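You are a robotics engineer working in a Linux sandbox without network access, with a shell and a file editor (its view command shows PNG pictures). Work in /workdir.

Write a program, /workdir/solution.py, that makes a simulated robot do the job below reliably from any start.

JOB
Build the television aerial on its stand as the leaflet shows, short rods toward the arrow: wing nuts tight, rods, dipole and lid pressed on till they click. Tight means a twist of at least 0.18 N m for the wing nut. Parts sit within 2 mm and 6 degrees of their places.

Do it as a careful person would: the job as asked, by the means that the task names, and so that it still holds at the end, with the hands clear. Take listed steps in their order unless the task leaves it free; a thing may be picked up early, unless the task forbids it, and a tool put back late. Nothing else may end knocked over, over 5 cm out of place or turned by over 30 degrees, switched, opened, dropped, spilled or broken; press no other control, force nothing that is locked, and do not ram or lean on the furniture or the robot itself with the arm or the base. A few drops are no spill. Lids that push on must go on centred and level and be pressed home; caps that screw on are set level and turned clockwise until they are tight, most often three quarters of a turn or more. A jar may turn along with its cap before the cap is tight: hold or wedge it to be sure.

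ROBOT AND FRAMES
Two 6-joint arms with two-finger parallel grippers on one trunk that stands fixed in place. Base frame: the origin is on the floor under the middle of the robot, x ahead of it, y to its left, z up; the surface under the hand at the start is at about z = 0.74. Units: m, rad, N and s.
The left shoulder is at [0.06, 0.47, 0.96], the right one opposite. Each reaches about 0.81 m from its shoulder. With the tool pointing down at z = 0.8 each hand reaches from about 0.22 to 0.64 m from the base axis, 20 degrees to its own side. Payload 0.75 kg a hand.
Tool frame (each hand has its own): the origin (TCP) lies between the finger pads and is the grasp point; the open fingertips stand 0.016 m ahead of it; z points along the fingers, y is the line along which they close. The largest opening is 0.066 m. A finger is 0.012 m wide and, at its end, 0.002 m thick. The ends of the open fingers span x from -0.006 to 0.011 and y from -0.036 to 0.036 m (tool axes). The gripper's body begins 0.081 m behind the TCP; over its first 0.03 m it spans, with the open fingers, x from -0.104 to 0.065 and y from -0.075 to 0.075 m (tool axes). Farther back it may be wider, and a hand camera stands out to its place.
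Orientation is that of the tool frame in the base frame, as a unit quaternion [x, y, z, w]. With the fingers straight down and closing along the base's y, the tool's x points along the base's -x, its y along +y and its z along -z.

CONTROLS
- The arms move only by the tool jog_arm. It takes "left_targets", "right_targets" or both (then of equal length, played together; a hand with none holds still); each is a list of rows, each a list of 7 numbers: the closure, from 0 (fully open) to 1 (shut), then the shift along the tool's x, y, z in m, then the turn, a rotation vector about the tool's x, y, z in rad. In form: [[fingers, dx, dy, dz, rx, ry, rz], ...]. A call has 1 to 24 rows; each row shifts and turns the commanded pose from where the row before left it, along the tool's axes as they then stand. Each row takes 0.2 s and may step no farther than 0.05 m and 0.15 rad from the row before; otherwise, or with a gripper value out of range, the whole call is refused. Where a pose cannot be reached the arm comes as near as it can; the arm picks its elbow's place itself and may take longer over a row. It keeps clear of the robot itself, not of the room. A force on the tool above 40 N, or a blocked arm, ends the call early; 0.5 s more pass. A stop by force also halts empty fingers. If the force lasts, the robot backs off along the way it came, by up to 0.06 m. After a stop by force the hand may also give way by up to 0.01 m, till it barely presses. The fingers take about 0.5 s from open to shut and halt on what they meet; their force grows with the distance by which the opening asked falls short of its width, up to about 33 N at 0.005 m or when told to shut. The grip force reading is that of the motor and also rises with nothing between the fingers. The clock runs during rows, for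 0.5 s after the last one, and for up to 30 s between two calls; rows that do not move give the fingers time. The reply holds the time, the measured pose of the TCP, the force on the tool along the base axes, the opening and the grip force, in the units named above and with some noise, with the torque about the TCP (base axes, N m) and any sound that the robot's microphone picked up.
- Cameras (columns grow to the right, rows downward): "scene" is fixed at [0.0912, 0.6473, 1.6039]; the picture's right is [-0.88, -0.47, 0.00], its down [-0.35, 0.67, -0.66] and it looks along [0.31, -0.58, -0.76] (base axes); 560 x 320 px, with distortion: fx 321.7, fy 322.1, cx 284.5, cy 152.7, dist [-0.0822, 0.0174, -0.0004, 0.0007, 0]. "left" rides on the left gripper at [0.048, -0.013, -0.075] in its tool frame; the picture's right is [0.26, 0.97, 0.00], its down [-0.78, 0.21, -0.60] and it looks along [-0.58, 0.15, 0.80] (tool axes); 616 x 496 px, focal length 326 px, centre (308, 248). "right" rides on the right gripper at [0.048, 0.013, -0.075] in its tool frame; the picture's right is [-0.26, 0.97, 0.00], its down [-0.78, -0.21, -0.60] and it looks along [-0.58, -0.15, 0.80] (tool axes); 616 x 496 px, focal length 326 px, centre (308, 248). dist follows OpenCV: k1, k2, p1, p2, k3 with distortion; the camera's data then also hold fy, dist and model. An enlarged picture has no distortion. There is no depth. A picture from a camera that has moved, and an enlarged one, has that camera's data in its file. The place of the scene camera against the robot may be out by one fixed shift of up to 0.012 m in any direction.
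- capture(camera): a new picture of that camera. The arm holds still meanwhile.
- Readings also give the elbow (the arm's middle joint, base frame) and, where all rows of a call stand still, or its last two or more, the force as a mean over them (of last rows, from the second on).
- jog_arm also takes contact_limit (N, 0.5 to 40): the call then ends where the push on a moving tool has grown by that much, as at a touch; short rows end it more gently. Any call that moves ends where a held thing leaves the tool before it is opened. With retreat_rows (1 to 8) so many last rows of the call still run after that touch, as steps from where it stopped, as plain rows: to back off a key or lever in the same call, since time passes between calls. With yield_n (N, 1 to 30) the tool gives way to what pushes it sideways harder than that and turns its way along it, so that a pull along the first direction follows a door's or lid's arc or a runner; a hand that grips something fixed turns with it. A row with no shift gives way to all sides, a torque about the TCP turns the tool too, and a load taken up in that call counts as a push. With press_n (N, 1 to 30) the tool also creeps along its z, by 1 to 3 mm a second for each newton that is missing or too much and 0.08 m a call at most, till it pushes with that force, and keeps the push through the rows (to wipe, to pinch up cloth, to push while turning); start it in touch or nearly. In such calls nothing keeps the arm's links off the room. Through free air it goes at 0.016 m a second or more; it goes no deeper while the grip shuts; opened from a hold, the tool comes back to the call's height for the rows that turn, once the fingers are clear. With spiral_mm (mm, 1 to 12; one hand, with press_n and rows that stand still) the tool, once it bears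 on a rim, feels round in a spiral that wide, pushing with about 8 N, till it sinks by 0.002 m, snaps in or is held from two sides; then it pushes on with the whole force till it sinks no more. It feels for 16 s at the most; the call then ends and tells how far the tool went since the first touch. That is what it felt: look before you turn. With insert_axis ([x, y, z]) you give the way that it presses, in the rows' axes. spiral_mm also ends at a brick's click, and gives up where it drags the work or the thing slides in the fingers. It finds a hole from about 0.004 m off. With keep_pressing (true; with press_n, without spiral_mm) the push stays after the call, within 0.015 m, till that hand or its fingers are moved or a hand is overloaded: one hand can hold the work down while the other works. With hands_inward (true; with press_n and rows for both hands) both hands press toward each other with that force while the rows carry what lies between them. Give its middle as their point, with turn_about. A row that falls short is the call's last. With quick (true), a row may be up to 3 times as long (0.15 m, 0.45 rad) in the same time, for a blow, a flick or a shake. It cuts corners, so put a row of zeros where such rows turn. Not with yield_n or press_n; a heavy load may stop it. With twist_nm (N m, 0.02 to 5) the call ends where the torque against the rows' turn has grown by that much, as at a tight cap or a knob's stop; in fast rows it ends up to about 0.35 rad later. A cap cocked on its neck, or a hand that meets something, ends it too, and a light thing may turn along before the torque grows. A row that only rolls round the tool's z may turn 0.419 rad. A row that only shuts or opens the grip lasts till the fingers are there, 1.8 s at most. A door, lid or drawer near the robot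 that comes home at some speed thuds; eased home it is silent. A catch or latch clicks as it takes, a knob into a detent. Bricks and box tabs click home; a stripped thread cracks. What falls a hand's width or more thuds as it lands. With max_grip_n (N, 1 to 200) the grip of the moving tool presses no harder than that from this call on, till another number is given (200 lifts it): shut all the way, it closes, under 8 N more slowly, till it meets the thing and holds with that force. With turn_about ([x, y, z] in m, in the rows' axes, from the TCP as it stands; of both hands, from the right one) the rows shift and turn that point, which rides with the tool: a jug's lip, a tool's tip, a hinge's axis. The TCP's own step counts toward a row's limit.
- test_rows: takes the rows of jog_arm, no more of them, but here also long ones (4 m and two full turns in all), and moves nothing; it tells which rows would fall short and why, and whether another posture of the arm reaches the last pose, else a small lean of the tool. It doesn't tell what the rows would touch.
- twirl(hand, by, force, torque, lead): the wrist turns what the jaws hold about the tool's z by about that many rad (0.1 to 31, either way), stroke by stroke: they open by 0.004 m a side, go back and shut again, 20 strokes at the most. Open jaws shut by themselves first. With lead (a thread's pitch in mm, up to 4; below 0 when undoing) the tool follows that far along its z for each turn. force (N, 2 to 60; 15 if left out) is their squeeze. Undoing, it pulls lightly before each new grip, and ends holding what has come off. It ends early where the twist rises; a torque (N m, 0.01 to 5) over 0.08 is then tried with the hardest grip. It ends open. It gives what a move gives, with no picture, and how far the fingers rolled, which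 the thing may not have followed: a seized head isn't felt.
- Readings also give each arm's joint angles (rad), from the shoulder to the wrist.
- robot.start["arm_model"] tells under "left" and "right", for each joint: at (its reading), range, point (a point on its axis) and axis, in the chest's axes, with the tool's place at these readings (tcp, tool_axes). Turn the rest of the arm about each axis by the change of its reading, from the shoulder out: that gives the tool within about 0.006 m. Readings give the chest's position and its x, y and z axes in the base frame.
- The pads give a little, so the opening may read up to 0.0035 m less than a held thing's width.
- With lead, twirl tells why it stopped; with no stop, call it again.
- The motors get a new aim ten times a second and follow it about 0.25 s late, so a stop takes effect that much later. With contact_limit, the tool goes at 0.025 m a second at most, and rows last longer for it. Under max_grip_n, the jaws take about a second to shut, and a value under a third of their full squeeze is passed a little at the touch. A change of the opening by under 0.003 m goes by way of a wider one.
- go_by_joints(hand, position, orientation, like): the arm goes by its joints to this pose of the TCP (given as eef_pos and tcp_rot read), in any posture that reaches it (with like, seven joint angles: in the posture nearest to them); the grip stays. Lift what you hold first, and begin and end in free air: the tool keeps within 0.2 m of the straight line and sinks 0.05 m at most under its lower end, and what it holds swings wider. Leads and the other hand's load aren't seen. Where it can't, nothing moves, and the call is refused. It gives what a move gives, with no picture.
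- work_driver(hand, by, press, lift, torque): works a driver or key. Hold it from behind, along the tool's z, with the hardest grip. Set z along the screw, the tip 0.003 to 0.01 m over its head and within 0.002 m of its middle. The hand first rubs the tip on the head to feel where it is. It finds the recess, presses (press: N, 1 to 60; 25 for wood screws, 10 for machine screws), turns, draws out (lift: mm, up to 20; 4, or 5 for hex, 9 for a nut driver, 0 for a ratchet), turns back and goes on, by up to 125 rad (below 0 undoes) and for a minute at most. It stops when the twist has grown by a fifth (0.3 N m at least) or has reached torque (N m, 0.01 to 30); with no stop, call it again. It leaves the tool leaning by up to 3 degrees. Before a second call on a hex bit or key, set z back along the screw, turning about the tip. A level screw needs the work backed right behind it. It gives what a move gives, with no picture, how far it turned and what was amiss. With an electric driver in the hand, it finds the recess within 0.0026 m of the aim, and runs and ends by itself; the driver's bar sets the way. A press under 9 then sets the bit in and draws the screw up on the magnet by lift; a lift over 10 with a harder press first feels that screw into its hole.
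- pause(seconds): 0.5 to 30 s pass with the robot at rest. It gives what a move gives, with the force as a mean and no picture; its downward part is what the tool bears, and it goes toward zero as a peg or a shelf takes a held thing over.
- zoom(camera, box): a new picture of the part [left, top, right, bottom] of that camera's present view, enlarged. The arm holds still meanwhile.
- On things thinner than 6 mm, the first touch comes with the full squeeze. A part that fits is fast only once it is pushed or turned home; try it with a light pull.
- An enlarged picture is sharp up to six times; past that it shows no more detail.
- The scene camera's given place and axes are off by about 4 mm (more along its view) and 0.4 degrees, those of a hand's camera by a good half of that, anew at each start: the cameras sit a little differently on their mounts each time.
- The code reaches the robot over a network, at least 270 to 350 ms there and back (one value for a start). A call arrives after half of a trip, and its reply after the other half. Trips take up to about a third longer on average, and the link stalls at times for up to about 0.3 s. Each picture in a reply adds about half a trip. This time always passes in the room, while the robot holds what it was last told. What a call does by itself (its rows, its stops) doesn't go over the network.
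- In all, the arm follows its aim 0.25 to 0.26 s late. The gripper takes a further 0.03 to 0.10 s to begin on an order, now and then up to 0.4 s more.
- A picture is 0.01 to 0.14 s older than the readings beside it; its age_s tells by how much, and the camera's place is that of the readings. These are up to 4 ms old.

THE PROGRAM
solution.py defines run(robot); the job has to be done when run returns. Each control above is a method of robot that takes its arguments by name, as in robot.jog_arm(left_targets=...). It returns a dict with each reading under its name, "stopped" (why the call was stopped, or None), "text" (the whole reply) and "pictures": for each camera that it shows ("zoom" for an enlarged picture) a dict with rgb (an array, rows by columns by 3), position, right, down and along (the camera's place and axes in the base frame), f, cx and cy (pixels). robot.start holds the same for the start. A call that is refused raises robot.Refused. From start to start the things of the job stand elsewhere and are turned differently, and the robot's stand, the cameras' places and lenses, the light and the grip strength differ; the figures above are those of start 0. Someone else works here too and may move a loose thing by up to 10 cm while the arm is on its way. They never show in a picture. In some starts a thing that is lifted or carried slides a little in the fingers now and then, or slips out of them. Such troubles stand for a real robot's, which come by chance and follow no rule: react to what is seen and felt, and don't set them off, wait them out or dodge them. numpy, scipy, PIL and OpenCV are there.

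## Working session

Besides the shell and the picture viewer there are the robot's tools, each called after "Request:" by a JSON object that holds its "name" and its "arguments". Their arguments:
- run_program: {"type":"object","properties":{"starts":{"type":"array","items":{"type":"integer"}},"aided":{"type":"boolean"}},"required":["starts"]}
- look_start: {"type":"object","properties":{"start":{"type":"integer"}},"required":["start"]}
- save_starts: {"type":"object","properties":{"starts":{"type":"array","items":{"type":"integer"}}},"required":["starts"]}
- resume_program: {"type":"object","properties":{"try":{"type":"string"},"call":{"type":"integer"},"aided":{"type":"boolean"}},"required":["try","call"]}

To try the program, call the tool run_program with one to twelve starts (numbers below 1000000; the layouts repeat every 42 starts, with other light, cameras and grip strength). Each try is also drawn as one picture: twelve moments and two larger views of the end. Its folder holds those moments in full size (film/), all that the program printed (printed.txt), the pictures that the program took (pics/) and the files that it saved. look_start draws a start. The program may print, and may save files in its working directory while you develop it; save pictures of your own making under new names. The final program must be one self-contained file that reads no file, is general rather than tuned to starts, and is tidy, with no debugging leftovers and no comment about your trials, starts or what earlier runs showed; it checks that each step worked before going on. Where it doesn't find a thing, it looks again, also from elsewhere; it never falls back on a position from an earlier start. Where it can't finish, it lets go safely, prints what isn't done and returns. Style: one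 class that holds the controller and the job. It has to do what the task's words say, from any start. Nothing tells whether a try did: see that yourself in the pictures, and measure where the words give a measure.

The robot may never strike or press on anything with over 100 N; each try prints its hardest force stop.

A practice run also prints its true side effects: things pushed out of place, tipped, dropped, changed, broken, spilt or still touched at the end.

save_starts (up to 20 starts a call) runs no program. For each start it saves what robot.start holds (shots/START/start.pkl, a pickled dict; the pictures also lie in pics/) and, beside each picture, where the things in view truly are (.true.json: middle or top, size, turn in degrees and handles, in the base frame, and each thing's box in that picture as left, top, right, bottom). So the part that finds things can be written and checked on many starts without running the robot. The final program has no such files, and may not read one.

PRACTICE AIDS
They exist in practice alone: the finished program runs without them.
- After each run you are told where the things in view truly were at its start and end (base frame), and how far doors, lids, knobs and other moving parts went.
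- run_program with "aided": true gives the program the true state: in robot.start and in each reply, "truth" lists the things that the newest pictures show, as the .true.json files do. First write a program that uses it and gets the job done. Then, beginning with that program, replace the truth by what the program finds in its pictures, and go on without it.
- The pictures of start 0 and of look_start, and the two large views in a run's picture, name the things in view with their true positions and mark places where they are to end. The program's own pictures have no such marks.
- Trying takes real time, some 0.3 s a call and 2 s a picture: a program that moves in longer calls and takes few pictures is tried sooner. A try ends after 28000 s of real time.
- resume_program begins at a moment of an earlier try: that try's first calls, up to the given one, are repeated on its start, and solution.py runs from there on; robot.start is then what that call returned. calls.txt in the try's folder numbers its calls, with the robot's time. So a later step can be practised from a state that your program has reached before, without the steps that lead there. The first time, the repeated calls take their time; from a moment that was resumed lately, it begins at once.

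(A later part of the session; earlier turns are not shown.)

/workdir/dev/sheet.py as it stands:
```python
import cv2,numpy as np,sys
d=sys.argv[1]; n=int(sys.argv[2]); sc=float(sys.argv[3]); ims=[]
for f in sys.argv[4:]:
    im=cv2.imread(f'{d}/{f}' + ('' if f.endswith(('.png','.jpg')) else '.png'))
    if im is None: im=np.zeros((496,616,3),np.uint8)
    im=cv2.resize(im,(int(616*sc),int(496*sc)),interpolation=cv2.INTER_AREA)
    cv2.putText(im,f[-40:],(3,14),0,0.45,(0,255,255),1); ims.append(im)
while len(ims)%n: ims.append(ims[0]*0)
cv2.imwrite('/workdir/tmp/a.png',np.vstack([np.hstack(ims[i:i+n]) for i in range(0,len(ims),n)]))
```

```bash
cd /workdir; cat src/d_vision.py
```

```text
# ---------------------------------------------------------------- pictures (poses are in the camera's frame)
def make_view(picture):
    return Rec(rgb=picture['rgb'], f=picture['f'], c=np.array([picture['cx'], picture['cy']]) - 0.5,
               size=np.array(picture['rgb'].shape[1::-1]), slopes={}, maps={})


def project(view, p):
    return view.c + view.f * p[..., :2] / np.maximum(p[..., 2:], 1e-3)


def slopes(view, blur):
    if blur not in view.slopes:
        image = cv2.GaussianBlur((view.rgb.astype(np.float32) / 255) ** 0.7 * 255, (0, 0), blur)
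        view.slopes[blur] = [cv2.Sobel(image, cv2.CV_32F, *d, scale=(blur + 0.5) / 8) for d in ((1, 0), (0, 1))]
    return view.slopes[blur]


def hidden(eye, points, shape):
    """Which points the shape hides from the eye, all in the shape's frame."""
    n, d = shape.planes[..., :3], shape.planes[..., 3]
    room = (d - n @ eye)[..., None].astype(np.float32)
    rate = n.astype(np.float32) @ (points - eye).T.astype(np.float32)
    t = room / np.where(np.abs(rate) < 1e-9, 1e-9, rate)
    enter = np.where(rate < -1e-9, t, 0).max(1)
    leave = np.where(rate >= -1e-9, t, 1).min(1)
    return (enter < np.minimum(leave, 1)).any(0)


def edge_points(E, part, eye):
    """Points at the given parts of the edges E: place, direction, whether it faces the eye, whether it is on the outline."""
    t = E[:, 3:6] - E[:, :3]
    p = E[:, :3] + part[:, None] * t
    t /= np.linalg.norm(t, axis=1)[:, None]
    v = eye - p
    v /= np.linalg.norm(v, axis=1)[:, None]
    f1, f2, mid = (E[:, 6:9] * v).sum(1), (E[:, 9:12] * v).sum(1), E[:, 6:9] + E[:, 9:12]
    smooth = ~E[:, 6:9].any(1)
    rim = smooth | (f1 * f2 < 0)
    side = np.cross(t, v)
    side *= np.where((side * mid).sum(1) < 0, -1, 1)[:, None]
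    out = np.where(rim[:, None], side, mid)
    out /= np.linalg.norm(out, axis=1)[:, None] + 1e-12
    return p + E[:, 12:13] * out, t, smooth | (np.maximum(f1, f2) > 0.06), rim


def samples(view, shape, C, blockers=(), count=300):
    """About count points on those edges of a shape that the view can show."""
    eye, E = inv(C)[:3, 3], shape.edges
    a, b = move(C, E[:, :3]), move(C, E[:, 3:6])
    along = a + np.linspace(0, 1, 25)[:, None, None] * (b - a)
    uv = project(view, along)
    inside = (along[..., 2] > 0.02) & (np.abs(uv - view.size / 2) < view.size / 2 + 20).all(2)
    seen = (np.linalg.norm(np.diff(uv, axis=0), axis=2).clip(0, 200) * (inside[1:] | inside[:-1])).T
    run = np.cumsum((seen * np.maximum(E[:, 13:], 1)).ravel())
    marks = np.arange(0.5, run[-1], max(run[-1] / (2.2 * count), 1.5))
    k = np.searchsorted(run, marks)
    before = np.r_[0, run][k]
    index, part = k // 24, (k % 24 + (marks - before) / (run[k] - before)) / 24
    p, t, keep, rim = edge_points(E[index], part, eye)
    q = move(C, p)
    keep &= (q[:, 2] > 0.02) & (np.abs(project(view, q) - view.size / 2) < view.size / 2 - 3).all(1)
    keep[keep] = ~hidden(eye, p[keep], shape)
    free = keep.sum()
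    for other, U in blockers:
        D = inv(U) @ C
        keep[keep] = ~hidden(move(D, eye), move(D, p[keep]), other)
    sharp = rim | (E[index, 6:9] == E[index, 9:12]).all(1)
    weight = np.minimum(E[index, 13], 1) * np.where(sharp, 1.0, np.where(E[index, 12] > 0, 0.25, 0.6))
    return Rec(p=p[keep], t=t[keep], w=weight[keep], share=keep.sum() / max(free, 1))


def image_edges(view, C, s):
    """Pixel places and normals of sampled edges, and how a nudge of the shape moves them along the normals."""
    q, t = move(C, s.p), s.t @ C[:3, :3].T
    d = t[:, :2] - q[:, :2] * (t[:, 2:] / q[:, 2:])
    n = np.c_[-d[:, 1], d[:, 0]] / (np.linalg.norm(d, axis=1)[:, None] + 1e-12)
    g = (np.c_[n, -(n * q[:, :2]).sum(1) / q[:, 2]] * (view.f / q[:, 2:])) @ C[:3, :3]
    return project(view, q), n, np.c_[g, np.cross(s.p, g)]


def crossings(view, uv, n, reach, blur):
    """The strongest picture edges across each point: distance along the normal, and strength from 0 to 1."""
    step = max(0.7 * blur, 0.6)
    k = np.arange(-np.ceil(reach / step) - 1, np.ceil(reach / step) + 2) * step
    x, y = [(uv[:, i:i + 1] + n[:, i:i + 1] * k).astype(np.float32) for i in (0, 1)]
    gx, gy = [cv2.remap(g, x, y, cv2.INTER_LINEAR, borderValue=0) for g in slopes(view, blur)]
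    nx, ny = n[:, 0, None, None], n[:, 1, None, None]
    across, along = np.linalg.norm(gx * nx + gy * ny, axis=2), np.linalg.norm(gy * nx - gx * ny, axis=2)
    left, mid, right = across[:, :-2], across[:, 1:-1], across[:, 2:]
    clean = np.maximum(mid - 1.5 * along[:, 1:-1] - 1.5, 0) * ((mid >= left) & (mid > right))
    place = k[1:-1] + step * 0.5 * (left - right) / np.minimum(left - 2 * mid + right, -1e-6)
    top = np.argsort(-clean, axis=1)[:, :4]
    clean = np.take_along_axis(clean, top, 1)
    return np.take_along_axis(place, top, 1).clip(-2 * reach, 2 * reach), clean / (clean + 7.0)


def fit(view, shape, C, prior, cover, reach, blockers=()):
    """Refines the pose C on the picture's edges, given a prior pose and its covariance."""
    info = np.linalg.inv(cover)
    for width in [w for w in (reach, reach / 2) if w > 3.5] + [3.0]:
        s = samples(view, shape, C, blockers)
        if len(s.p) < 12:
            return None
        uv, n, J = image_edges(view, C, s)
        D, strength = crossings(view, uv, n, width + 1, 0.8 if width < 6 else 1.5 if width < 16 else 3.0)
        W = s.w * min(1.0, 60 / s.w.sum())
        floor = np.hypot(0.5, 1.2e-4 * np.linalg.norm(J[:, :3], axis=1))
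        x, away = np.zeros(6), offset(prior, C)
        for sigma in np.geomspace(width / 2, width / 5, 7):
            sigma = np.maximum(sigma, floor)
            like = strength * np.exp(-0.5 * ((D - (J @ x)[:, None]) / sigma[:, None]) ** 2)
            share = like / (like.sum(1, keepdims=True) + 0.15) * (W / sigma ** 2)[:, None]
            H = J.T @ (share.sum(1)[:, None] * J)
            x = np.linalg.solve(H + info, J.T @ (share * D).sum(1) - info @ away)
        C = nudge(C, x)
    away = offset(prior, C)
    return Rec(C=C, H=H, away=away, score=float(like.max(1) @ W / W.sum()), odd=float(away @ info @ away), share=s.share)


def direction_maps(view, shrink):
    """Edge strength in eight directions on a coarser grid."""
    if shrink not in view.maps:
        gx, gy = slopes(view, 0.8 if shrink < 3 else 1.5)
        xx, xy, yy = (gx * gx).sum(2), (gx * gy).sum(2), (gy * gy).sum(2)
        size = np.maximum(np.sqrt(np.hypot(xx - yy, 2 * xy)) - 2.0, 0)
        size /= size + 8.0
        angle, maps = 0.5 * np.arctan2(2 * xy, xx - yy), []
        for k in range(8):
            m = np.maximum(np.cos(2 * (angle - np.float32(k * np.pi / 8))), 0)
            m = cv2.dilate(size * m * m * m, np.ones((shrink, shrink), np.uint8))
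            m = cv2.resize(m, None, fx=1 / shrink, fy=1 / shrink, interpolation=cv2.INTER_AREA)
            maps.append(m - 0.6 * cv2.blur(m, (9, 9)))
        view.maps[shrink] = np.array(maps)
    return view.maps[shrink]


def slide(view, shape, C, cells, shrink, blockers=()):
    """How well the shape's edges match at each shift in the picture, on a grid of shrink pixels."""
    s = samples(view, shape, C, blockers, 110)
    total = np.zeros((2 * cells + 1,) * 2, np.float32)
    if len(s.p) < 6:
        return total
    maps = direction_maps(view, shrink)
    uv, n, _ = image_edges(view, C, s)
    places = np.rint((uv + 0.5) / shrink - 0.5).astype(int)
    turns = np.rint(np.arctan2(n[:, 1], n[:, 0]) * 8 / np.pi).astype(int) % 8
    for (x, y), k, w in zip(places.tolist(), turns.tolist(), s.w.tolist()):
        patch = maps[k, max(y - cells, 0):y + cells + 1, max(x - cells, 0):x + cells + 1]
        top, left = max(cells - y, 0), max(cells - x, 0)
        total[top:top + patch.shape[0], left:left + patch.shape[1]] += w * patch
    return total / s.w.sum()


def peaks(score, count):
    y, x = np.nonzero((score >= cv2.dilate(score, np.ones((3, 3), np.uint8))) & (score > 0))
    return [(float(score[y[i], x[i]]), np.array([x[i], y[i]])) for i in np.argsort(-score[y, x])[:count]]


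def search(view, shape, prior, cover, blockers=(), tries=4):
    """The best fit of a shape anywhere within the covariance of its prior pose, or None."""
    s = samples(view, shape, prior, blockers, 110)
    if len(s.p) < 10:
        return None
    J = image_edges(view, prior, s)[2]
    doubt = np.sqrt(np.percentile(((J @ cover) * J).sum(1), 90))
    starts = [prior]
    if doubt > 2.5:
        middle = s.p.mean(0)
        x, y, z = move(prior, middle)
        G = view.f / z * np.array([[1, 0, -x / z], [0, 1, -y / z]]) @ prior[:3, :3] @ adjoint(shift(*middle))[:3]
        shifts = G @ cover @ G.T + np.eye(2)
        gain = cover @ G.T @ np.linalg.inv(shifts)
        root = np.linalg.cholesky(cover - gain @ G @ cover + 1e-14 * np.eye(6))
        _, sizes, ways = np.linalg.svd(J @ root / np.sqrt(len(J)), full_matrices=False)
        shrink = 2 if doubt < 6 and sizes[1] < 1.5 else 3 if sizes[1] < 2.5 else 5
        cells = int(np.clip(3.2 * np.sqrt(np.linalg.eigvalsh(shifts)[1]) / shrink, 2, 50))
        grid = np.stack(np.meshgrid(*[np.arange(-cells, cells + 1.0) * shrink] * 2), -1)
        likely = np.exp(-0.02 * ((grid @ np.linalg.inv(shifts)) * grid).sum(2))
        steps, found = min(int(3.5 * sizes[0] / shrink), 9), []
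        for amount in np.linspace(-2.5, 2.5, 2 * steps + 1) if steps else [0.0]:
            bend = amount * root @ ways[0]
            score = slide(view, shape, nudge(prior, bend), cells, shrink, blockers) * likely * np.exp(-0.02 * amount ** 2)
            found += [(value, bend + gain @ grid[v, u]) for value, (u, v) in peaks(score.astype(np.float32), 3)]
        starts += [nudge(prior, x) for _, x in sorted(found, key=lambda item: -item[0])[:tries]]
    fits = [fit(view, shape, C, prior, cover, float(np.clip(2.5 * doubt, 4, 9)), blockers) for C in starts]
    return max(filter(None, fits), key=lambda f: f.score - 0.003 * f.odd, default=None)
```

```bash
cd /workdir; cat src/f_core.py
```

```text
# ---------------------------------------------------------------- the controller and the job
JOINT_ERRORS = np.array([[0.010, 0.012, 0.015, 0.020, 0.025, 0.025], [0, 0.0015, 0.003, 0.02, 0.02, 0], [0.004] * 6, [0.004] * 6])
WOBBLE = spread(0.6, 0.6, 0.6, 0.18, 0.18, 0.12)
FIT_NOISE = spread(0.12, 0.12, 0.12, 0.1, 0.1, 0.1)
LAGS = np.array([[0.003, 0.043, 0.011, 0.002, 0.004, 0.003], [-0.003, 0.001, 0.004, -0.002, -0.002, -0.003]])


class Setback(Exception):
    pass


class AerialBuilder:
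    def __init__(self, robot):
        self.robot, self.reply = robot, robot.start
        self.q = {hand: read_joints(robot.start, hand) for hand in HANDS}
        self.aim = {hand: self.q[hand].copy() for hand in HANDS}
        self.lags = {hand: LAGS.copy() for hand in HANDS}
        self.closure = dict.fromkeys(HANDS, 0.0)
        self.lens = {hand: inv(read_pose(robot.start, hand)) @ camera_pose(robot.start['pictures'][hand]) for hand in HANDS}
        self.nodes, self.P = {}, np.zeros((0, 0))
        for hand in HANDS:
            self.add(hand + ' base', None, frame(None, SHOULDER[hand]), spread(3, 3, 3, 0.35, 0.35, 0.2))
            self.add(hand + ' arm', hand + ' base', None, JOINT_ERRORS.ravel() + 1e-9, hand=hand, errors=np.zeros((4, 6)))
            self.add(hand + ' wrist', hand + ' arm', np.eye(4), spread(2.5, 2.5, 2.5, 0.6, 0.6, 1))
            self.add(hand, hand + ' wrist', np.eye(4), WOBBLE)
            self.add(hand + ' camera', hand, self.lens[hand], spread(1.7, 1.7, 3.2, 0.25, 0.25, 0.25))
            self.find_fingers(hand, make_view(robot.start['pictures'][hand]))

    # ---- the filter: a tree of frames with one covariance
    def add(self, name, parent, T, deviations, **more):
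        """Enters a frame, or starts it anew, at T in its parent."""
        size, count = len(self.P), len(deviations)
        at = self.nodes[name].at if name in self.nodes else slice(size, size + count)
        if at.stop > size:
            self.P = np.pad(self.P, (0, count))
        self.P[at], self.P[:, at] = 0, 0
        self.P[at, at] = np.diag(np.square(deviations))
        kept = vars(self.nodes[name]) if name in self.nodes else {'kind': None}
        self.nodes[name] = Rec(**{**kept, 'parent': parent, 'T': T, 'at': at, **more})

    def joint_errors(self, hand, q):
        terms = np.array([np.ones(6), gravity_load(hand, q), np.sin(q), np.cos(q)])
        return (terms * self.nodes[hand + ' arm'].errors).sum(0), terms

    def chain(self, name):
        """A frame's pose in the base frame, and how each entry of the state nudges it."""
        if name is None:
            return np.eye(4), np.zeros((6, len(self.P)))
        node = self.nodes[name]
        T, J = self.chain(node.parent)
        step, own = node.T, np.eye(6)
        if step is None:
            errors, terms = self.joint_errors(node.hand, self.q[node.hand])
            q = self.q[node.hand] + errors
            step = shift(*-SHOULDER[node.hand]) @ forward(node.hand, q)
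            own = np.tile(jacobian(node.hand, q), 4) * terms.ravel()
        J = adjoint(step) @ J
        J[:, node.at] += own
        return T @ step, J

    def pose(self, name):
        node = self.nodes[name]
        if node.T is None:
            return self.chain(name)[0]
        return node.T if node.parent is None else self.pose(node.parent) @ node.T

    def relative(self, name, base):
        (T, J), (B, K) = self.chain(name), self.chain(base)
        D = inv(B) @ T
        return D, J - adjoint(D) @ K

    def doubt(self, name, base=None):
        J = self.relative(name, base)[1]
        return np.sqrt(np.diag(J @ self.P @ J.T))

    def update(self, J, H, pull):
        """Takes in a measurement of the nudge J, given by its information H and information vector."""
        gain = self.P @ J.T @ np.linalg.inv(np.eye(len(H)) + H @ J @ self.P @ J.T)
        change = gain @ pull
        self.P -= gain @ H @ J @ self.P
        self.P = (self.P + self.P.T) / 2
        for node in self.nodes.values():
            if node.T is None:
                node.errors = node.errors + change[node.at].reshape(4, 6)
            else:
                node.T = nudge(node.T, change[node.at])

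    def absorb(self, J, cover, found):
        damp = np.linalg.inv(np.eye(6) + found.H @ np.diag(FIT_NOISE ** 2))
        self.update(J, damp @ found.H, damp @ (found.H + np.linalg.inv(cover)) @ found.away)

    def tie(self, name, base, T, deviations):
        """Takes in that a frame lies at T in another, within deviations along T's axes."""
        D, J = self.relative(name, base)
        H = np.diag(1 / np.square(deviations))
        self.update(J, H, H @ offset(D, T))

    def loosen(self, name, deviations):
        at = self.nodes[name].at
        self.P[at, at] += np.diag(np.square(deviations))

    def attach(self, name, parent):
        node = self.nodes[name]
        node.T, J = self.relative(name, parent)
        node.parent = parent
        self.P[node.at] = J @ self.P
        self.P[:, node.at] = self.P @ J.T

    def note_joints(self, hand, q):
        """Follows the arm to q; what the model of its errors leaves over fades along the way."""
        node, kept = self.nodes[hand], np.exp(-norm(q - self.q[hand]) / 0.8 - 0.01)
        self.q[hand], node.T = q, nudge(np.eye(4), kept * offset(np.eye(4), node.T))
        self.P[node.at] *= kept
        self.P[:, node.at] *= kept
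        self.loosen(hand, WOBBLE * np.sqrt(1 - kept ** 2))

    def joints_for(self, hand, T, margin=0.0):
        """The joint readings at which the tool truly is at T, or None."""
        tool = self.nodes[hand + ' wrist'].T @ self.nodes[hand].T
        q = inverse(hand, shift(*SHOULDER[hand]) @ inv(self.nodes[hand + ' base'].T) @ T @ inv(tool), margin)
        return None if q is None else q - self.joint_errors(hand, q - self.nodes[hand + ' arm'].errors[0])[0]

    # ---- looking
    def width(self, hand):
        return float(self.reply[hand + '_gripper_width'])

    def find_fingers(self, hand, view):
        """Measures the camera's place on the hand by the edges of the fingers."""
        both = assemble([p for s in (-1, 1) for p in finger_shape(s, 500 * self.width(hand))])
        C, J = self.relative(hand, hand + ' camera')
        cover = J @ self.P @ J.T
        found = search(view, both, C, cover)
        if found and found.score > 0.2:
            self.absorb(J, cover, found)

    def picture(self, hand, point=None, half=None):
        """A new view of the hand's camera; with a point (base frame), enlarged to half that far around it."""
        if point is None:
            picture = self.robot.capture(camera=hand)['pictures'][hand]
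        else:
            whole = make_view(self.robot.start['pictures'][hand])
            p = move(inv(self.pose(hand + ' camera')), point)
            reach = np.clip(whole.f * half / p[2] / whole.size[1], 1 / 11, 0.5) * whole.size
            middle = np.clip(project(whole, p), reach, whole.size - reach)
            picture = self.robot.zoom(camera=hand, box=[int(v) for v in (*(middle - reach), *(middle + reach))])['pictures']['zoom']
        self.note_joints(hand, joints_at(hand, self.q[hand], camera_pose(picture) @ inv(self.lens[hand])))
        view = make_view(picture)
        view.hand = hand
        return view

    def blockers(self, view, name):
        """What may stand between the camera and a part."""
        eye = inv(self.pose(view.hand + ' camera'))
        out = [(FINGERS[s], eye @ self.pose(view.hand) @ shift(y=s * self.width(view.hand) / 2)) for s in (-1, 1)]
        for other, node in self.nodes.items():
            if node.kind and other != name:
                out.append((SHAPES[node.kind], eye @ self.pose(other)))
        if name is None:
            return out
        own = project(view, move(eye @ self.pose(name), SHAPES[self.nodes[name].kind].corners))
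        low, high = np.maximum(own.min(0) - 30, 0), np.minimum(own.max(0) + 30, view.size)
        spans = [project(view, move(C, shape.corners)) for shape, C in out]
        return [b for b, uv in zip(out, spans) if (uv.max(0) > low).all() and (uv.min(0) < high).all()]

    def locate(self, view, name, least=0.25):
        """Fits a part in a view and takes the fit in if it is good. Returns the fit or None."""
        C, J = self.relative(name, view.hand + ' camera')
        cover = J @ self.P @ J.T + np.diag(FIT_NOISE ** 2)
        found = search(view, SHAPES[self.nodes[name].kind], C, cover, self.blockers(view, name))
        good = found is not None and found.score >= least and found.odd < 45
        if good:
            self.absorb(J, cover, found)
        self.trace_fit(view, name, found, good)  # dev
        return found if good else None

    # ---- moving
    def call(self, control, **arguments):
        self.reply = getattr(self.robot, control)(**arguments)
        for hand in HANDS:
            q = read_joints(self.reply, hand)
            if norm(q - self.q[hand]) > 0.003:
                self.note_joints(hand, q)
            if self.reply['stopped'] and 'now the measured one' in self.reply['stopped'] and hand + '_targets' in arguments:
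                self.aim[hand] = q
        return self.reply

    def swing(self, hand, q):
        """Goes by the joints to q, through free air."""
        before, rising = self.q[hand], (q > self.q[hand]).astype(int)
        self.aim[hand] = q - self.lags[hand][rising, range(6)]
        T = forward(hand, self.aim[hand])
        self.call('go_by_joints', hand=hand, position=T[:3, 3].tolist(), like=np.insert(self.aim[hand], 2, 0).tolist(),
                  orientation=Rotation.from_matrix(T[:3, :3]).as_quat().tolist())

    def rows(self, hand, aims, closure=None):
        """Rows for jog_arm that take the commanded joints through the given ones."""
        if closure is not None:
            self.closure[hand] = float(np.clip(closure, 0, 1))
        rows, T = [], forward(hand, self.aim[hand])
        for q in aims:
            step = offset(T, forward(hand, q)).round(4)
            rows.append([self.closure[hand], *step.tolist()])
            T = nudge(T, step)
        self.aim[hand] = joints_at(hand, np.array(aims[-1]), T)
        return {hand + '_targets': rows}

    def aims_along(self, hand, path):
        """What to command so that the joints follow a path in spite of their friction."""
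        aims, lag, last = [], self.q[hand] - self.aim[hand], self.q[hand]
        for q in path:
            sliding = self.lags[hand][(q > last).astype(int), range(6)]
            wanted = lag + (sliding - lag) * np.minimum(np.abs(q - last) / 0.002, 1)
            if abs(wanted[1] - lag[1]) > 0.012:
                aims.append(last - (0.2 * lag + 0.8 * wanted))
            aims.append(q - wanted)
            lag, last = wanted, q
        return aims

    def line(self, hand, goal, pace):
        """Joint readings along the straight line from the tool's true pose to the goal."""
        start = self.pose(hand)
        way = offset(start, goal)
        count = int(np.ceil(max(norm(way[:3]) / pace, norm(way[3:]) / 0.08, 1e-6)))
        path = [self.joints_for(hand, nudge(start, way * (k + 1) / count)) for k in range(count)]
        if any(q is None for q in path):
            raise Setback('out of reach')
        return path

    def glide(self, hand, goal, pace=0.012, closure=None, **options):
        """Moves the tool straight to its goal, pace metres a row."""
        path, before = self.line(hand, goal, pace), self.q[hand]
        aims = self.aims_along(hand, path)
        for k in range(0, len(aims), 24):
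            self.call('jog_arm', **self.rows(hand, aims[k:k + 24], closure), **options)
            if self.reply['stopped']:
                return False
        return True

    def learn_lag(self, hand, before):
        moved = np.abs(self.q[hand] - before) > 0.008
        rising = (self.q[hand] > before).astype(int)
        known = self.lags[hand][rising, range(6)]
        self.lags[hand][rising, range(6)] = known + 0.4 * moved * np.clip(self.q[hand] - self.aim[hand] - known, -0.012, 0.012)

    def drift(self, hand, goal, pace=0.012, closure=None):
        """A straight move through free air."""
        before = self.q[hand]
        self.glide(hand, goal, pace, closure)
        self.learn_lag(hand, before)

    def set_fingers(self, hand, width, **options):
        self.call('jog_arm', **self.rows(hand, [self.aim[hand]], 1 - width / OPENING), **options)
```

```bash
cd /workdir; cat src/z_dev.py src/tcommon.py; cat src/t3.py
```

```text
# ================= development only
import pickle, os, json, time, sys, traceback
np.set_printoptions(precision=2, suppress=True, linewidth=200)
KINDS = {'aerial stand': 'stand', 'aerial boom': 'boom', 'boom clamp': 'clamp', 'reflector bracket': 'bracket', 'balun board': 'balun', 'wing nut': 'nut',
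         'folded dipole': 'dipole', 'dipole lid': 'lid', 'reflector rod': 'reflector', 'long director rod': 'red', 'medium director rod': 'yellow', 'short director rod': 'green'}
def log(*a):
    with open('log.txt', 'a') as f: print(f'[{Spy.count}]', *a, file=f)
def mm(x): return (np.array(x) / [MM, MM, MM, DEG, DEG, DEG]).round(1)
def brief(T): return f'{(T[:3,3]*1e3).round(1)} yaw {heading(T)/DEG:.1f} up {(T[:3,2]/DEG).round(1)[:2]}'
class Spy:
    count = 0
    def __init__(s, robot): s.r = robot; s.start = robot.start; s.Refused = robot.Refused
    def __getattr__(s, name):
        f = getattr(s.r, name)
        def g(**k):
            r = f(**k); Spy.count += 1
            extra = [l for l in r['text'].split('\n') if not l.startswith(('time_s', 'left_', 'right_', 'chest', 'truth', 'left joints', 'right joints', 'stops so far'))] if name not in ('capture', 'zoom') else []
            if r.get('stopped') or extra: log('   reply', name, r.get('stopped'), [e for e in extra if e])
            if 'truth' in r: Spy.truth = r['truth']
            return r
        return g
def overlay(view, items):
    im = ((view.rgb[..., ::-1] / 255.) ** 0.7 * 255).astype(np.uint8).copy() if not hasattr(view, 'im') else view.im
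    for shape, C, bl, col in items:
        s = samples(view, shape, C, bl, 500)
        if len(s.p):
            for x, y in np.rint(image_edges(view, C, s)[0]).astype(int): im[y, x] = col
    view.im = im
    return im
def trace_fit(self, view, name, found, good):
    if not hasattr(view, 'n'):
        view.n = Spy.count; os.makedirs('fit', exist_ok=True)
    shape = SHAPES[self.nodes[name].kind]
    C = found.C if found else inv(self.pose(view.hand + ' camera')) @ self.pose(name)
    cv2.imwrite(f'fit/{view.n:04d}.jpg', overlay(view, [(shape, C, self.blockers(view, name), (0, 255, 255) if good else (0, 0, 255))]), [1, 93])
    log('  fit', name, 'none' if not found else f'{"ok" if good else "BAD"} score {found.score:.2f} odd {found.odd:.1f} share {found.share:.2f} away {mm(found.away)}')
AerialBuilder.trace_fit = trace_fit
def checkpoint(self, tag):
    os.makedirs('state', exist_ok=True)
    d = {k: v for k, v in vars(self).items() if k != 'robot'}; d['_start'] = self.robot.start; d['_count'] = Spy.count
    pickle.dump(d, open(f'state/{Spy.count:04d}_{tag}.pkl', 'wb')); log('CHECKPOINT', tag, 't', self.reply['time_s'], 'cpu', round(time.process_time()))
AerialBuilder.checkpoint = checkpoint
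def revive(robot, path):
    d = pickle.load(open(path, 'rb')); b = AerialBuilder.__new__(AerialBuilder)
    spy = Spy(robot); spy.start = d.pop('_start'); Spy.count = d.pop('_count'); vars(b).update(d); b.robot = spy
    return b
def begin(robot):
    if robot.start.get('time_s', 1) > 0 or 'left_eef_pos' not in robot.start:
        return revive(robot, open('/workdir/src/resume.txt').read().strip())
    return AerialBuilder(Spy(robot))
def true_pose(t):
    kind = KINDS[t['name']]; c = SHAPES[kind].corners; mid = (c.min(0) + c.max(0)) / 2
    if kind == 'balun': mid[2] = 0.01
    return kind, frame(rz(t['yaw'] * DEG), t['centre']) @ shift(*-mid)
def from_truth(self, things):
    n = {}
    for t in things:
        kind, T = true_pose(t); n[kind] = n.get(kind, 0) + 1
        self.add(f'{kind} {n[kind]}' if kind in ('nut', *ROD_LENGTHS) else kind, None, T, spread(1, 1, 0.5, 0.2, 0.2, 0.6), kind=kind)
def show_truth(self, hand, *kinds):
    r = self.robot.capture(camera='scene')
    for t in (r['truth']['things'] if isinstance(r['truth'], dict) else r['truth']):
        if KINDS.get(t['name']) in kinds: log('   TRUTH', {k: v for k, v in t.items() if k not in ('box', 'size')})

def state(b, hand, tag=''):
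    r = b.reply
    log(tag, 'F', r[hand + '_force'], 'M', r[hand + '_ft_torque'], 'w', r[hand + '_gripper_width'], r[hand + '_gripper_force'], 'lag', ((b.q[hand] - b.aim[hand]) * 1e3).round(0), 'tool', (b.pose(hand)[:3, 3] * 1e3).round(1))
PAD = np.array([3.5, 0, 12]) * MM
STIFFNESS = np.array([300, 530, 300, 100, 130, 30.])
def grip_pose(p, yaw, pitch=0., roll=0.):
    R = tool_axes(yaw, pitch, roll); return frame(R, np.array(p) * MM - R @ PAD)
def lifted(T, z): return shift(z=z) @ T
def backed(T, d): return T @ shift(z=-d)
def goto(b, h, T, height=0.97):
    for U in (b.pose(h), T):
        for k in np.linspace(1, 0, 11):
            q = b.joints_for(h, shift(z=max(height - U[2, 3], 0) * k) @ U)
            if q is not None: break
        if norm(q - b.q[h]) > 0.03: b.swing(h, q)
    b.swing(h, b.joints_for(h, T))
def settle(b, h, goal, tol=0.6, n=3):
    for k in range(n):
        e = (goal()[:3, 3] - b.pose(h)[:3, 3]) / MM
        log('   settle', e.round(1), mm(offset(b.pose(h), goal()))[3:])
        if norm(e[:2]) < tol: return
        b.drift(h, shift(z=-max(e[2], 0) * MM) @ goal())
def pick(b, h, name, G, width, gap=0.016, grip=200):
    b.loosen(name, spread(2, 2, 0.5, 0.3, 0.3, 2))
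    if b.closure[h] > 0: b.set_fingers(h, OPENING)
    goto(b, h, backed(b.pose(name) @ G, 0.07)); b.locate(b.picture(h), name)
    b.drift(h, backed(b.pose(name) @ G, 0.025)); b.locate(b.picture(h), name)
    b.drift(h, backed(b.pose(name) @ G, 0.012), closure=1 - (width + gap) / OPENING)
    b.drift(h, b.pose(name) @ G); log('grasp error', mm(offset(b.pose(name) @ G, b.pose(h))))
    b.set_fingers(h, 0, max_grip_n=grip); state(b, h, 'gripped')
    b.attach(name, h); b.loosen(name, spread(1.5, 1.5, 1.5, 2, 2, 2))
    b.drift(h, lifted(b.pose(h), 0.04)); state(b, h, 'lifted'); b.locate(b.picture(h), name)
    log('in hand', mm(offset(G, inv(b.nodes[name].T))), mm(b.doubt(name, h)))
def push(b, h, force):
    T = b.pose(h); J = jacobian(h, b.q[h])
    dq = J[:3].T @ (T[:3, :3].T @ force) / STIFFNESS
    b.call('jog_arm', **b.rows(h, [b.aim[h] + dq / 2, b.aim[h] + dq, b.aim[h] + dq]))
def hover(b, h, name, base, rel, first, others=()):
    goal = lambda z=0.: lifted(b.pose(base) @ rel, z) @ inv(b.nodes[name].T)
    b.loosen('stand', spread(1, 1, 0.3, 0.1, 0.1, 0.3))
    goto(b, h, goal(first + 0.04))
    b.loosen(name, spread(.5, .5, .5, 1, 1, 1))
    for z in (first + 0.015, first + 0.004):
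        v = b.picture(h)
        for n in (name, base, *others): b.locate(v, n)
        b.drift(h, goal(z))
    v = b.picture(h)
    for n in (name, base, *others): b.locate(v, n)
    settle(b, h, lambda: goal(first + 0.003))
    log('doubt', mm(b.doubt(name, base)))
    return goal
def where(b, name, base, rel): return mm(offset(b.pose(base) @ rel, b.pose(name)))
def place(b, h, name, base, rel, first, others=(), width=0.015, forces=(5,), release=True):
    goal = hover(b, h, name, base, rel, first, others)
    for z in np.arange(first - 0.002, -0.0045, -0.004):
        b.glide(h, goal(z)); state(b, h, f'z {z*1e3:.0f} at {where(b, name, base, rel)}')
        if b.reply[h + '_force'][2] > 12: break
    for f in forces:
        push(b, h, -f * UP); state(b, h, f'push {f} at {where(b, name, base, rel)}')
    if release: let_go(b, h, name, base, rel, others, width)
def let_go(b, h, name, base, rel, others, width):
    b.aim[h] = b.aim[h]; b.call('jog_arm', **b.rows(h, [b.q[h] - b.lags[h].mean(0)]))
    b.attach(name, base); b.loosen(name, spread(1, 1, 2, 2, 2, 2))
    b.set_fingers(h, width + 0.01)
    b.drift(h, lifted(b.pose(h), 0.03)); b.set_fingers(h, OPENING)
    v = b.picture(h)
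    for n in (base, *others, name): b.locate(v, n)
    log('placed', name, where(b, name, base, rel), mm(b.doubt(name, base)))
def start(robot):
    b = begin(robot)
    if 'stand' not in b.nodes:
        t = robot.start['truth']; from_truth(b, t['things'] if isinstance(t, dict) else t)
        for hh in HANDS: b.swing(hh, inverse(hh, frame(tool_axes(0), [0.35, 0.42 * SIDE[hh], 1.05])))
    return b
def which(robot):
    for n in range(20):
        s=pickle.load(open(f'/workdir/shots/{n}/start.pkl','rb'))
        if np.abs(s['pictures']['scene']['position']-np.array(robot.start['pictures']['scene']['position'])).max()<1e-6: return n
def run(robot):
    b = begin(robot); h = 'left'; n = which(robot); out = []
    T0 = frame(tool_axes(-0.3, 0.15), [0.46, 0.12, 0.94]); b.swing(h, inverse(h, T0))
    def to(z0, z1, k, tail=0, **o):
        zs = list(np.linspace(z0, z1, k + 1)[1:]) + [z1] * tail
        b.call('jog_arm', **b.rows(h, [inverse(h, shift(z=z * MM) @ T0) for z in zs]), **o)
    def curve(zs, **o): b.call('jog_arm', **b.rows(h, [inverse(h, shift(z=z * MM) @ T0) for z in zs]), **o)
    modes = {1: ['one', 'four'], 2: ['twenty', 'ease'], 3: ['limit', 'slowtail'], 4: ['tiny', 'zero']}[n]
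    for mode in modes:
        for rep in range(10):
            to(0, 45, 2); to(45, 15, 3); out.append((mode, 'top', b.q[h] - b.aim[h], b.reply))
            if mode == 'one': to(15, 0, 1)
            if mode == 'four': to(15, 0, 4)
            if mode == 'twenty': to(15, 0, 20)
            if mode == 'ease': curve(15 * (1 - np.linspace(0, 1, 9)[1:]) ** 3)
            if mode == 'limit': to(15, 0, 2, contact_limit=15)
            if mode == 'slowtail': to(15, 0, 3, 8)
            if mode == 'tiny':
                to(15, 0, 3); out.append((mode, 'pre', b.q[h] - b.aim[h], b.reply)); curve([0.02, 0] * 4)
            if mode == 'zero':
                to(15, 0, 3); out.append((mode, 'pre', b.q[h] - b.aim[h], b.reply)); curve([0] * 8)
            out.append((mode, 'end', b.q[h] - b.aim[h], b.reply))
    pickle.dump(out, open('log.pkl', 'wb'))
```

View /workdir/start0/pics/000_scene.png

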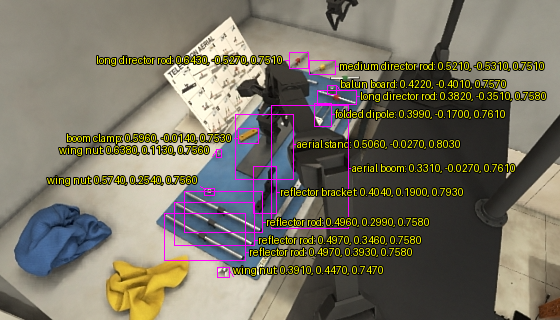

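```bash
cd /workdir; cat src/t1.py src/t2.py src/t4.py; cat src/sheet.py; ls runs; ls runs/012_start2/state; ls dev; python - <<'E'
import json,glob
for n in (2,):
    t=json.load(open(glob.glob(f'/workdir/shots/{n}/pics/*scene.true.json')[0]))
    for x in (t['things'] if isinstance(t,dict) else t): print(x)
E
```

```text
PAD = np.array([3.5, 0, 12]) * MM
def grip_pose(p, yaw, pitch=0., roll=0.):
    R = tool_axes(yaw, pitch, roll); return frame(R, np.array(p) * MM - R @ PAD)
def state(b, hand, tag=''):
    r = b.reply
    log(tag, 'F', r[hand + '_force'], 'M', r[hand + '_ft_torque'], 'w', r[hand + '_gripper_width'], r[hand + '_gripper_force'], 'lag', ((b.q[hand] - b.aim[hand]) * 1e3).round(0), 'tool', (b.pose(hand)[:3, 3] * 1e3).round(1))
def run(robot):
    b = begin(robot); t = robot.start['truth']; from_truth(b, t['things'] if isinstance(t, dict) else t)
    for h in HANDS: log(h, 'mount', mm(offset(b.lens[h], b.nodes[h + ' camera'].T)), mm(b.doubt(h + ' camera', h)))
    h = 'left'
    b.swing('right', inverse('right', frame(tool_axes(0), [0.40, -0.22, 1.0])))
    # look at the other gripper
    for i, (p, R) in enumerate((([0.40, 0.02, 1.03], rz(-np.pi / 2) @ ry(-1.05) @ DOWN), ([0.54, 0.0, 1.03], rz(-2.1) @ ry(-1.05) @ DOWN), ([0.3, 0.0, 0.93], rz(-1.2) @ ry(-1.5) @ DOWN))):
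        q = inverse(h, frame(R, p))
        if q is None: log('no ik', i); continue
        b.swing(h, q); v = b.picture(h); pickle.dump((v.rgb, b.pose(h + ' camera'), b.pose('right')), open(f'g{i}.pkl', 'wb'))
    b.swing('right', inverse('right', frame(tool_axes(0), [0.35, -0.45, 1.05])))
    b.swing(h, inverse(h, frame(tool_axes(0), [0.40, 0.15, 1.02])))
    v = b.picture(h)
    for n in ('stand', 'boom', 'clamp', 'dipole', 'bracket'): b.locate(v, n)
    # press on the mat
    G = grip_pose([450, 345, 751], 0.)
    b.swing(h, b.joints_for(h, shift(z=0.1) @ G)); v = b.picture(h)
    for n in ('bracket', 'nut 3', 'reflector 3', 'clamp'): b.locate(v, n)
    G = grip_pose([470, 340, 751], 0.)
    for z in (0.06, 0.04, 0.03, 0.02, 0.015, 0.01):
        b.drift(h, shift(z=z) @ G, closure=1); state(b, h, f'z {z} err {mm(offset(shift(z=z) @ G, b.pose(h)))}')
    base = b.aim[h].copy(); A = forward(h, base)
    for k in list(range(5, 51, 5)) + list(range(40, -31, -10)):
        b.call('jog_arm', **b.rows(h, [inverse(h, shift(z=-k * MM) @ A)] * 3)); state(b, h, f'press {k}')
    # contact stop and what the command is afterwards
    b.drift(h, shift(z=0.03) @ G); b.drift(h, shift(z=0.015) @ G); state(b, h, 'above')
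    a0 = b.aim[h].copy()
    ok = b.glide(h, shift(z=-0.03) @ G, 0.004, contact_limit=8); state(b, h, f'stop {ok}')
    b.aim[h] = b.q[h].copy()
    for k in range(2): b.call('jog_arm', **b.rows(h, [b.aim[h]] * 3)); state(b, h, 'still')
    A = forward(h, b.aim[h])
    for k in (10, 20, 30, 40, 50, 40, 30, 20): b.call('jog_arm', **b.rows(h, [inverse(h, shift(z=k * MM) @ A)])); state(b, h, f'up {k}')
    b.swing(h, b.joints_for(h, shift(z=0.05) @ G)); b.drift(h, shift(z=0.02) @ G); b.drift(h, shift(z=0.003) @ G); state(b, h, 'near')
    b.call('jog_arm', **b.rows(h, [b.aim[h]] * 10), press_n=15); state(b, h, 'press_n')
    b.aim[h] = b.q[h].copy()
    for k in range(2): b.call('jog_arm', **b.rows(h, [b.aim[h]] * 3)); state(b, h, 'still')
    A = forward(h, b.aim[h])
    for k in (10, 20, 30, 40, 50, 40, 30, 20): b.call('jog_arm', **b.rows(h, [inverse(h, shift(z=k * MM) @ A)])); state(b, h, f'up {k}')
    # push the stand sideways at its base
    S = b.pose('stand'); G = S @ grip_pose([-60, -52, 6], 0.)
    b.swing(h, b.joints_for(h, shift(z=0.17) @ b.pose(h)))
    G = frame(tool_axes(np.pi / 2), [0, 0, 0]); G[:3, 3] = move(S, np.array([-0.11, 0.052, 0.0065])) - G[:3, :3] @ PAD
    b.swing(h, b.joints_for(h, shift(z=0.17) @ G)); b.drift(h, shift(z=0.05) @ G); b.locate(b.picture(h), 'stand'); b.drift(h, shift(z=0.01) @ G); b.drift(h, G)
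    for k in range(1, 7):
        b.glide(h, shift(x=-0.005 * k) @ G); state(b, h, f'push {k}')
    b.glide(h, shift(x=0.005, z=0.05) @ b.pose(h))
    show_truth(b, h, 'stand')
exec(open('/workdir/src/tcommon.py').read())
def run(robot):
    b = start(robot); h = 'left'
    pick(b, h, 'boom', grip_pose([13, 0, 8], 0.), 0.015); b.checkpoint('boom held')
    place(b, h, 'boom', 'stand', shift(-0.0101, 0, 0.0858), 0.0262); show_truth(b, h, 'stand', 'boom'); b.checkpoint('boom')
    pick(b, h, 'clamp', grip_pose([0, 0, 8], 0.), 0.022)
    place(b, h, 'clamp', 'boom', shift(0, 0, 0.006), 0.0112, ('stand',), 0.022); show_truth(b, h, 'clamp'); b.checkpoint('clamp')
    pick(b, h, 'nut 3', grip_pose([0, 0, 11], np.pi / 2), 0.032); b.checkpoint('nut held')
    rel = frame(rz(2.1), (0.025, 0, 0.018))
    place(b, h, 'nut 3', 'boom', rel, 0.0082, ('clamp', 'stand'), release=False); show_truth(b, h, 'nut'); b.checkpoint('nut set')
    b.call('twirl', hand=h, by=9.0, lead=1.0); state(b, h, 'twirled'); show_truth(b, h, 'nut'); b.picture(h)
    b.call('twirl', hand=h, by=31.0, lead=1.0, torque=0.25); state(b, h, 'twirled'); show_truth(b, h, 'nut'); b.picture(h)
def run(robot):
    b = begin(robot); out = []; rng = np.random.default_rng(1)
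    for h, T0 in (('left', frame(tool_axes(-0.3, 0.15), [0.46, 0.12, 0.95])), ('left', frame(tool_axes(1., 0.), [0.42, 0.3, 0.93])), ('right', frame(tool_axes(0.8, 0.3), [0.5, -0.15, 0.94])), ('right', frame(tool_axes(-1, 0.), [0.33, -0.35, 0.9]))):
        b.swing(h, inverse(h, shift(z=0.03) @ T0))
        for rep in range(6):
            b.glide(h, shift(z=0.035) @ T0, 0.02); out.append((h, 'up', b.q[h].copy(), b.aim[h].copy(), None, b.reply))
            for z in (15, 10, 6, 3, 1, 1, 1, -4):
                G = shift(*rng.normal(0, 0.001, 2), z * MM) @ T0
                b.lags[h] = LAGS.mean(0) + (LAGS - LAGS.mean(0)) * np.r_[rng.uniform(0, 1.5), rng.uniform(.9, 1.1), rng.uniform(0, 1.5, 4)]
                b.glide(h, G); out.append((h, z, b.q[h].copy(), b.aim[h].copy(), b.joints_for(h, G), b.reply))
        b.swing(h, inverse(h, frame(tool_axes(0), [0.35, 0.42 * SIDE[h], 1.05])))
    pickle.dump(out, open('log.pkl', 'wb'))
import sys,glob,cv2,numpy as np,os
# sheet.py run cols scale names...
run=glob.glob(f'/workdir/runs/{sys.argv[1]}*')[0]; n=int(sys.argv[2]); sc=float(sys.argv[3]); fs=[]
for a in sys.argv[4:]:
    if a=='fit': fs+=sorted(glob.glob(run+'/fit/*.jpg'))
    elif '-' in a and a.replace('-','').isdigit():
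        lo,hi=map(int,a.split('-')); fs+=[f for f in sorted(glob.glob(run+'/fit/*.jpg')) if lo<=int(os.path.basename(f)[:4])<=hi]
    elif a.isdigit(): fs.append(f'{run}/fit/{int(a):04d}.jpg')
    else: fs+=sorted(glob.glob(run+'/'+a))
ims=[]
for f in fs:
    im=cv2.imread(f)
    if im is None: print('missing',f); continue
    im=cv2.resize(im,(int(616*sc),int(496*sc)),interpolation=cv2.INTER_AREA if sc<1 else cv2.INTER_CUBIC); cv2.putText(im,os.path.basename(f)[:-4],(4,im.shape[0]-6),0,.5,(0,255,0),1); ims.append(im)
while len(ims)%n: ims.append(ims[0]*0)
cv2.imwrite('/workdir/tmp/a.png',np.vstack([np.hstack(ims[i:i+n]) for i in range(0,len(ims),n)]))
002_start1
003_start1
004_start1
005_start1
006_start1
007_start1
008_start1
009_start1
009_start2
010_start1
010_start2
010_start3
010_start4
011_start2
012_start2
013_start1
013_start2
013_start3
013_start4
014_start2
014_start5
0012_boom held.pkl
0035_boom.pkl
0068_clamp.pkl
0079_nut held.pkl
0093_nut set.pkl
P.json
ex.py
exp1.py
exp2.py
exp3.py
exp4.py
exp5.py
k1.py
k2.py
k3.py
k4.py
k5.py
kin.py
look1.py
m1.py
m2.py
m3.py
m4.py
m5.py
shapes.py
sheet.py
tool.py
vis.py
{'name': 'aerial stand', 'centre': [0.46, 0.115, 0.803], 'size': [0.34, 0.085, 0.112], 'yaw': -90.0, 'tilt': 0, 'foot_top_z': [0.747, 0.859], 'box': [259, 91, 324, 161]}
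{'name': 'aerial boom', 'centre': [0.285, 0.113, 0.761], 'size': [0.585, 0.015, 0.028], 'yaw': -90.0, 'tilt': 0, 'foot_top_z': [0.747, 0.775], 'box': [313, 86, 373, 208]}
{'name': 'boom clamp', 'centre': [0.337, 0.207, 0.753], 'size': [0.076, 0.022, 0.012], 'yaw': -95.0, 'tilt': 0, 'foot_top_z': [0.747, 0.759], 'box': [313, 140, 331, 161]}
{'name': 'reflector bracket', 'centre': [0.355, 0.33, 0.793], 'size': [0.111, 0.022, 0.093], 'yaw': -90.0, 'tilt': 0, 'foot_top_z': [0.747, 0.84], 'box': [288, 139, 312, 194]}
{'name': 'balun board', 'centre': [0.585, 0.104, 0.757], 'size': [0.028, 0.038, 0.02], 'yaw': -14.0, 'tilt': 0, 'foot_top_z': [0.747, 0.767], 'box': [254, 106, 267, 117]}
{'name': 'wing nut', 'centre': [0.542, 0.171, 0.756], 'size': [0.032, 0.015, 0.019], 'yaw': -105.0, 'tilt': 0, 'foot_top_z': [0.747, 0.766], 'box': [259, 121, 267, 129]}
{'name': 'wing nut', 'centre': [0.588, 0.338, 0.756], 'size': [0.032, 0.015, 0.019], 'yaw': 28.0, 'tilt': 0, 'foot_top_z': [0.747, 0.766], 'box': [218, 152, 228, 159]}
{'name': 'wing nut', 'centre': [0.416, 0.372, 0.756], 'size': [0.032, 0.015, 0.019], 'yaw': 33.0, 'tilt': 0, 'foot_top_z': [0.747, 0.766], 'box': [267, 176, 279, 184]}
{'name': 'folded dipole', 'centre': [0.355, -0.03, 0.761], 'size': [0.044, 0.257, 0.028], 'yaw': 0.0, 'tilt': 0, 'foot_top_z': [0.747, 0.775], 'box': [324, 84, 354, 125]}
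{'name': 'dipole lid', 'centre': [0.578, -0.057, 0.759], 'size': [0.044, 0.054, 0.024], 'yaw': -175.0, 'tilt': 0, 'foot_top_z': [0.747, 0.771], 'box': [274, 79, 290, 95]}
{'name': 'reflector rod', 'centre': [0.406, 0.58, 0.751], 'size': [0.014, 0.278, 0.023], 'yaw': -90.0, 'tilt': 0, 'foot_top_z': [0.74, 0.763], 'box': [185, 221, 297, 269]}
{'name': 'reflector rod', 'centre': [0.466, 0.525, 0.758], 'size': [0.014, 0.278, 0.023], 'yaw': 96.0, 'tilt': 0, 'foot_top_z': [0.747, 0.77], 'box': [174, 199, 284, 231]}
{'name': 'reflector rod', 'centre': [0.445, 0.441, 0.758], 'size': [0.014, 0.278, 0.023], 'yaw': -90.0, 'tilt': 0, 'foot_top_z': [0.747, 0.77], 'box': [202, 175, 304, 212]}
{'name': 'long director rod', 'centre': [0.34, -0.211, 0.758], 'size': [0.014, 0.168, 0.023], 'yaw': -90.0, 'tilt': 0, 'foot_top_z': [0.747, 0.77], 'box': [335, 73, 381, 85]}
{'name': 'long director rod', 'centre': [0.614, -0.214, 0.751], 'size': [0.014, 0.168, 0.023], 'yaw': -3.0, 'tilt': 0, 'foot_top_z': [0.74, 0.763], 'box': [279, 56, 300, 78]}
{'name': 'medium director rod', 'centre': [0.36, -0.251, 0.758], 'size': [0.014, 0.148, 0.023], 'yaw': -94.0, 'tilt': 0, 'foot_top_z': [0.747, 0.77], 'box': [336, 67, 374, 79]}
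```

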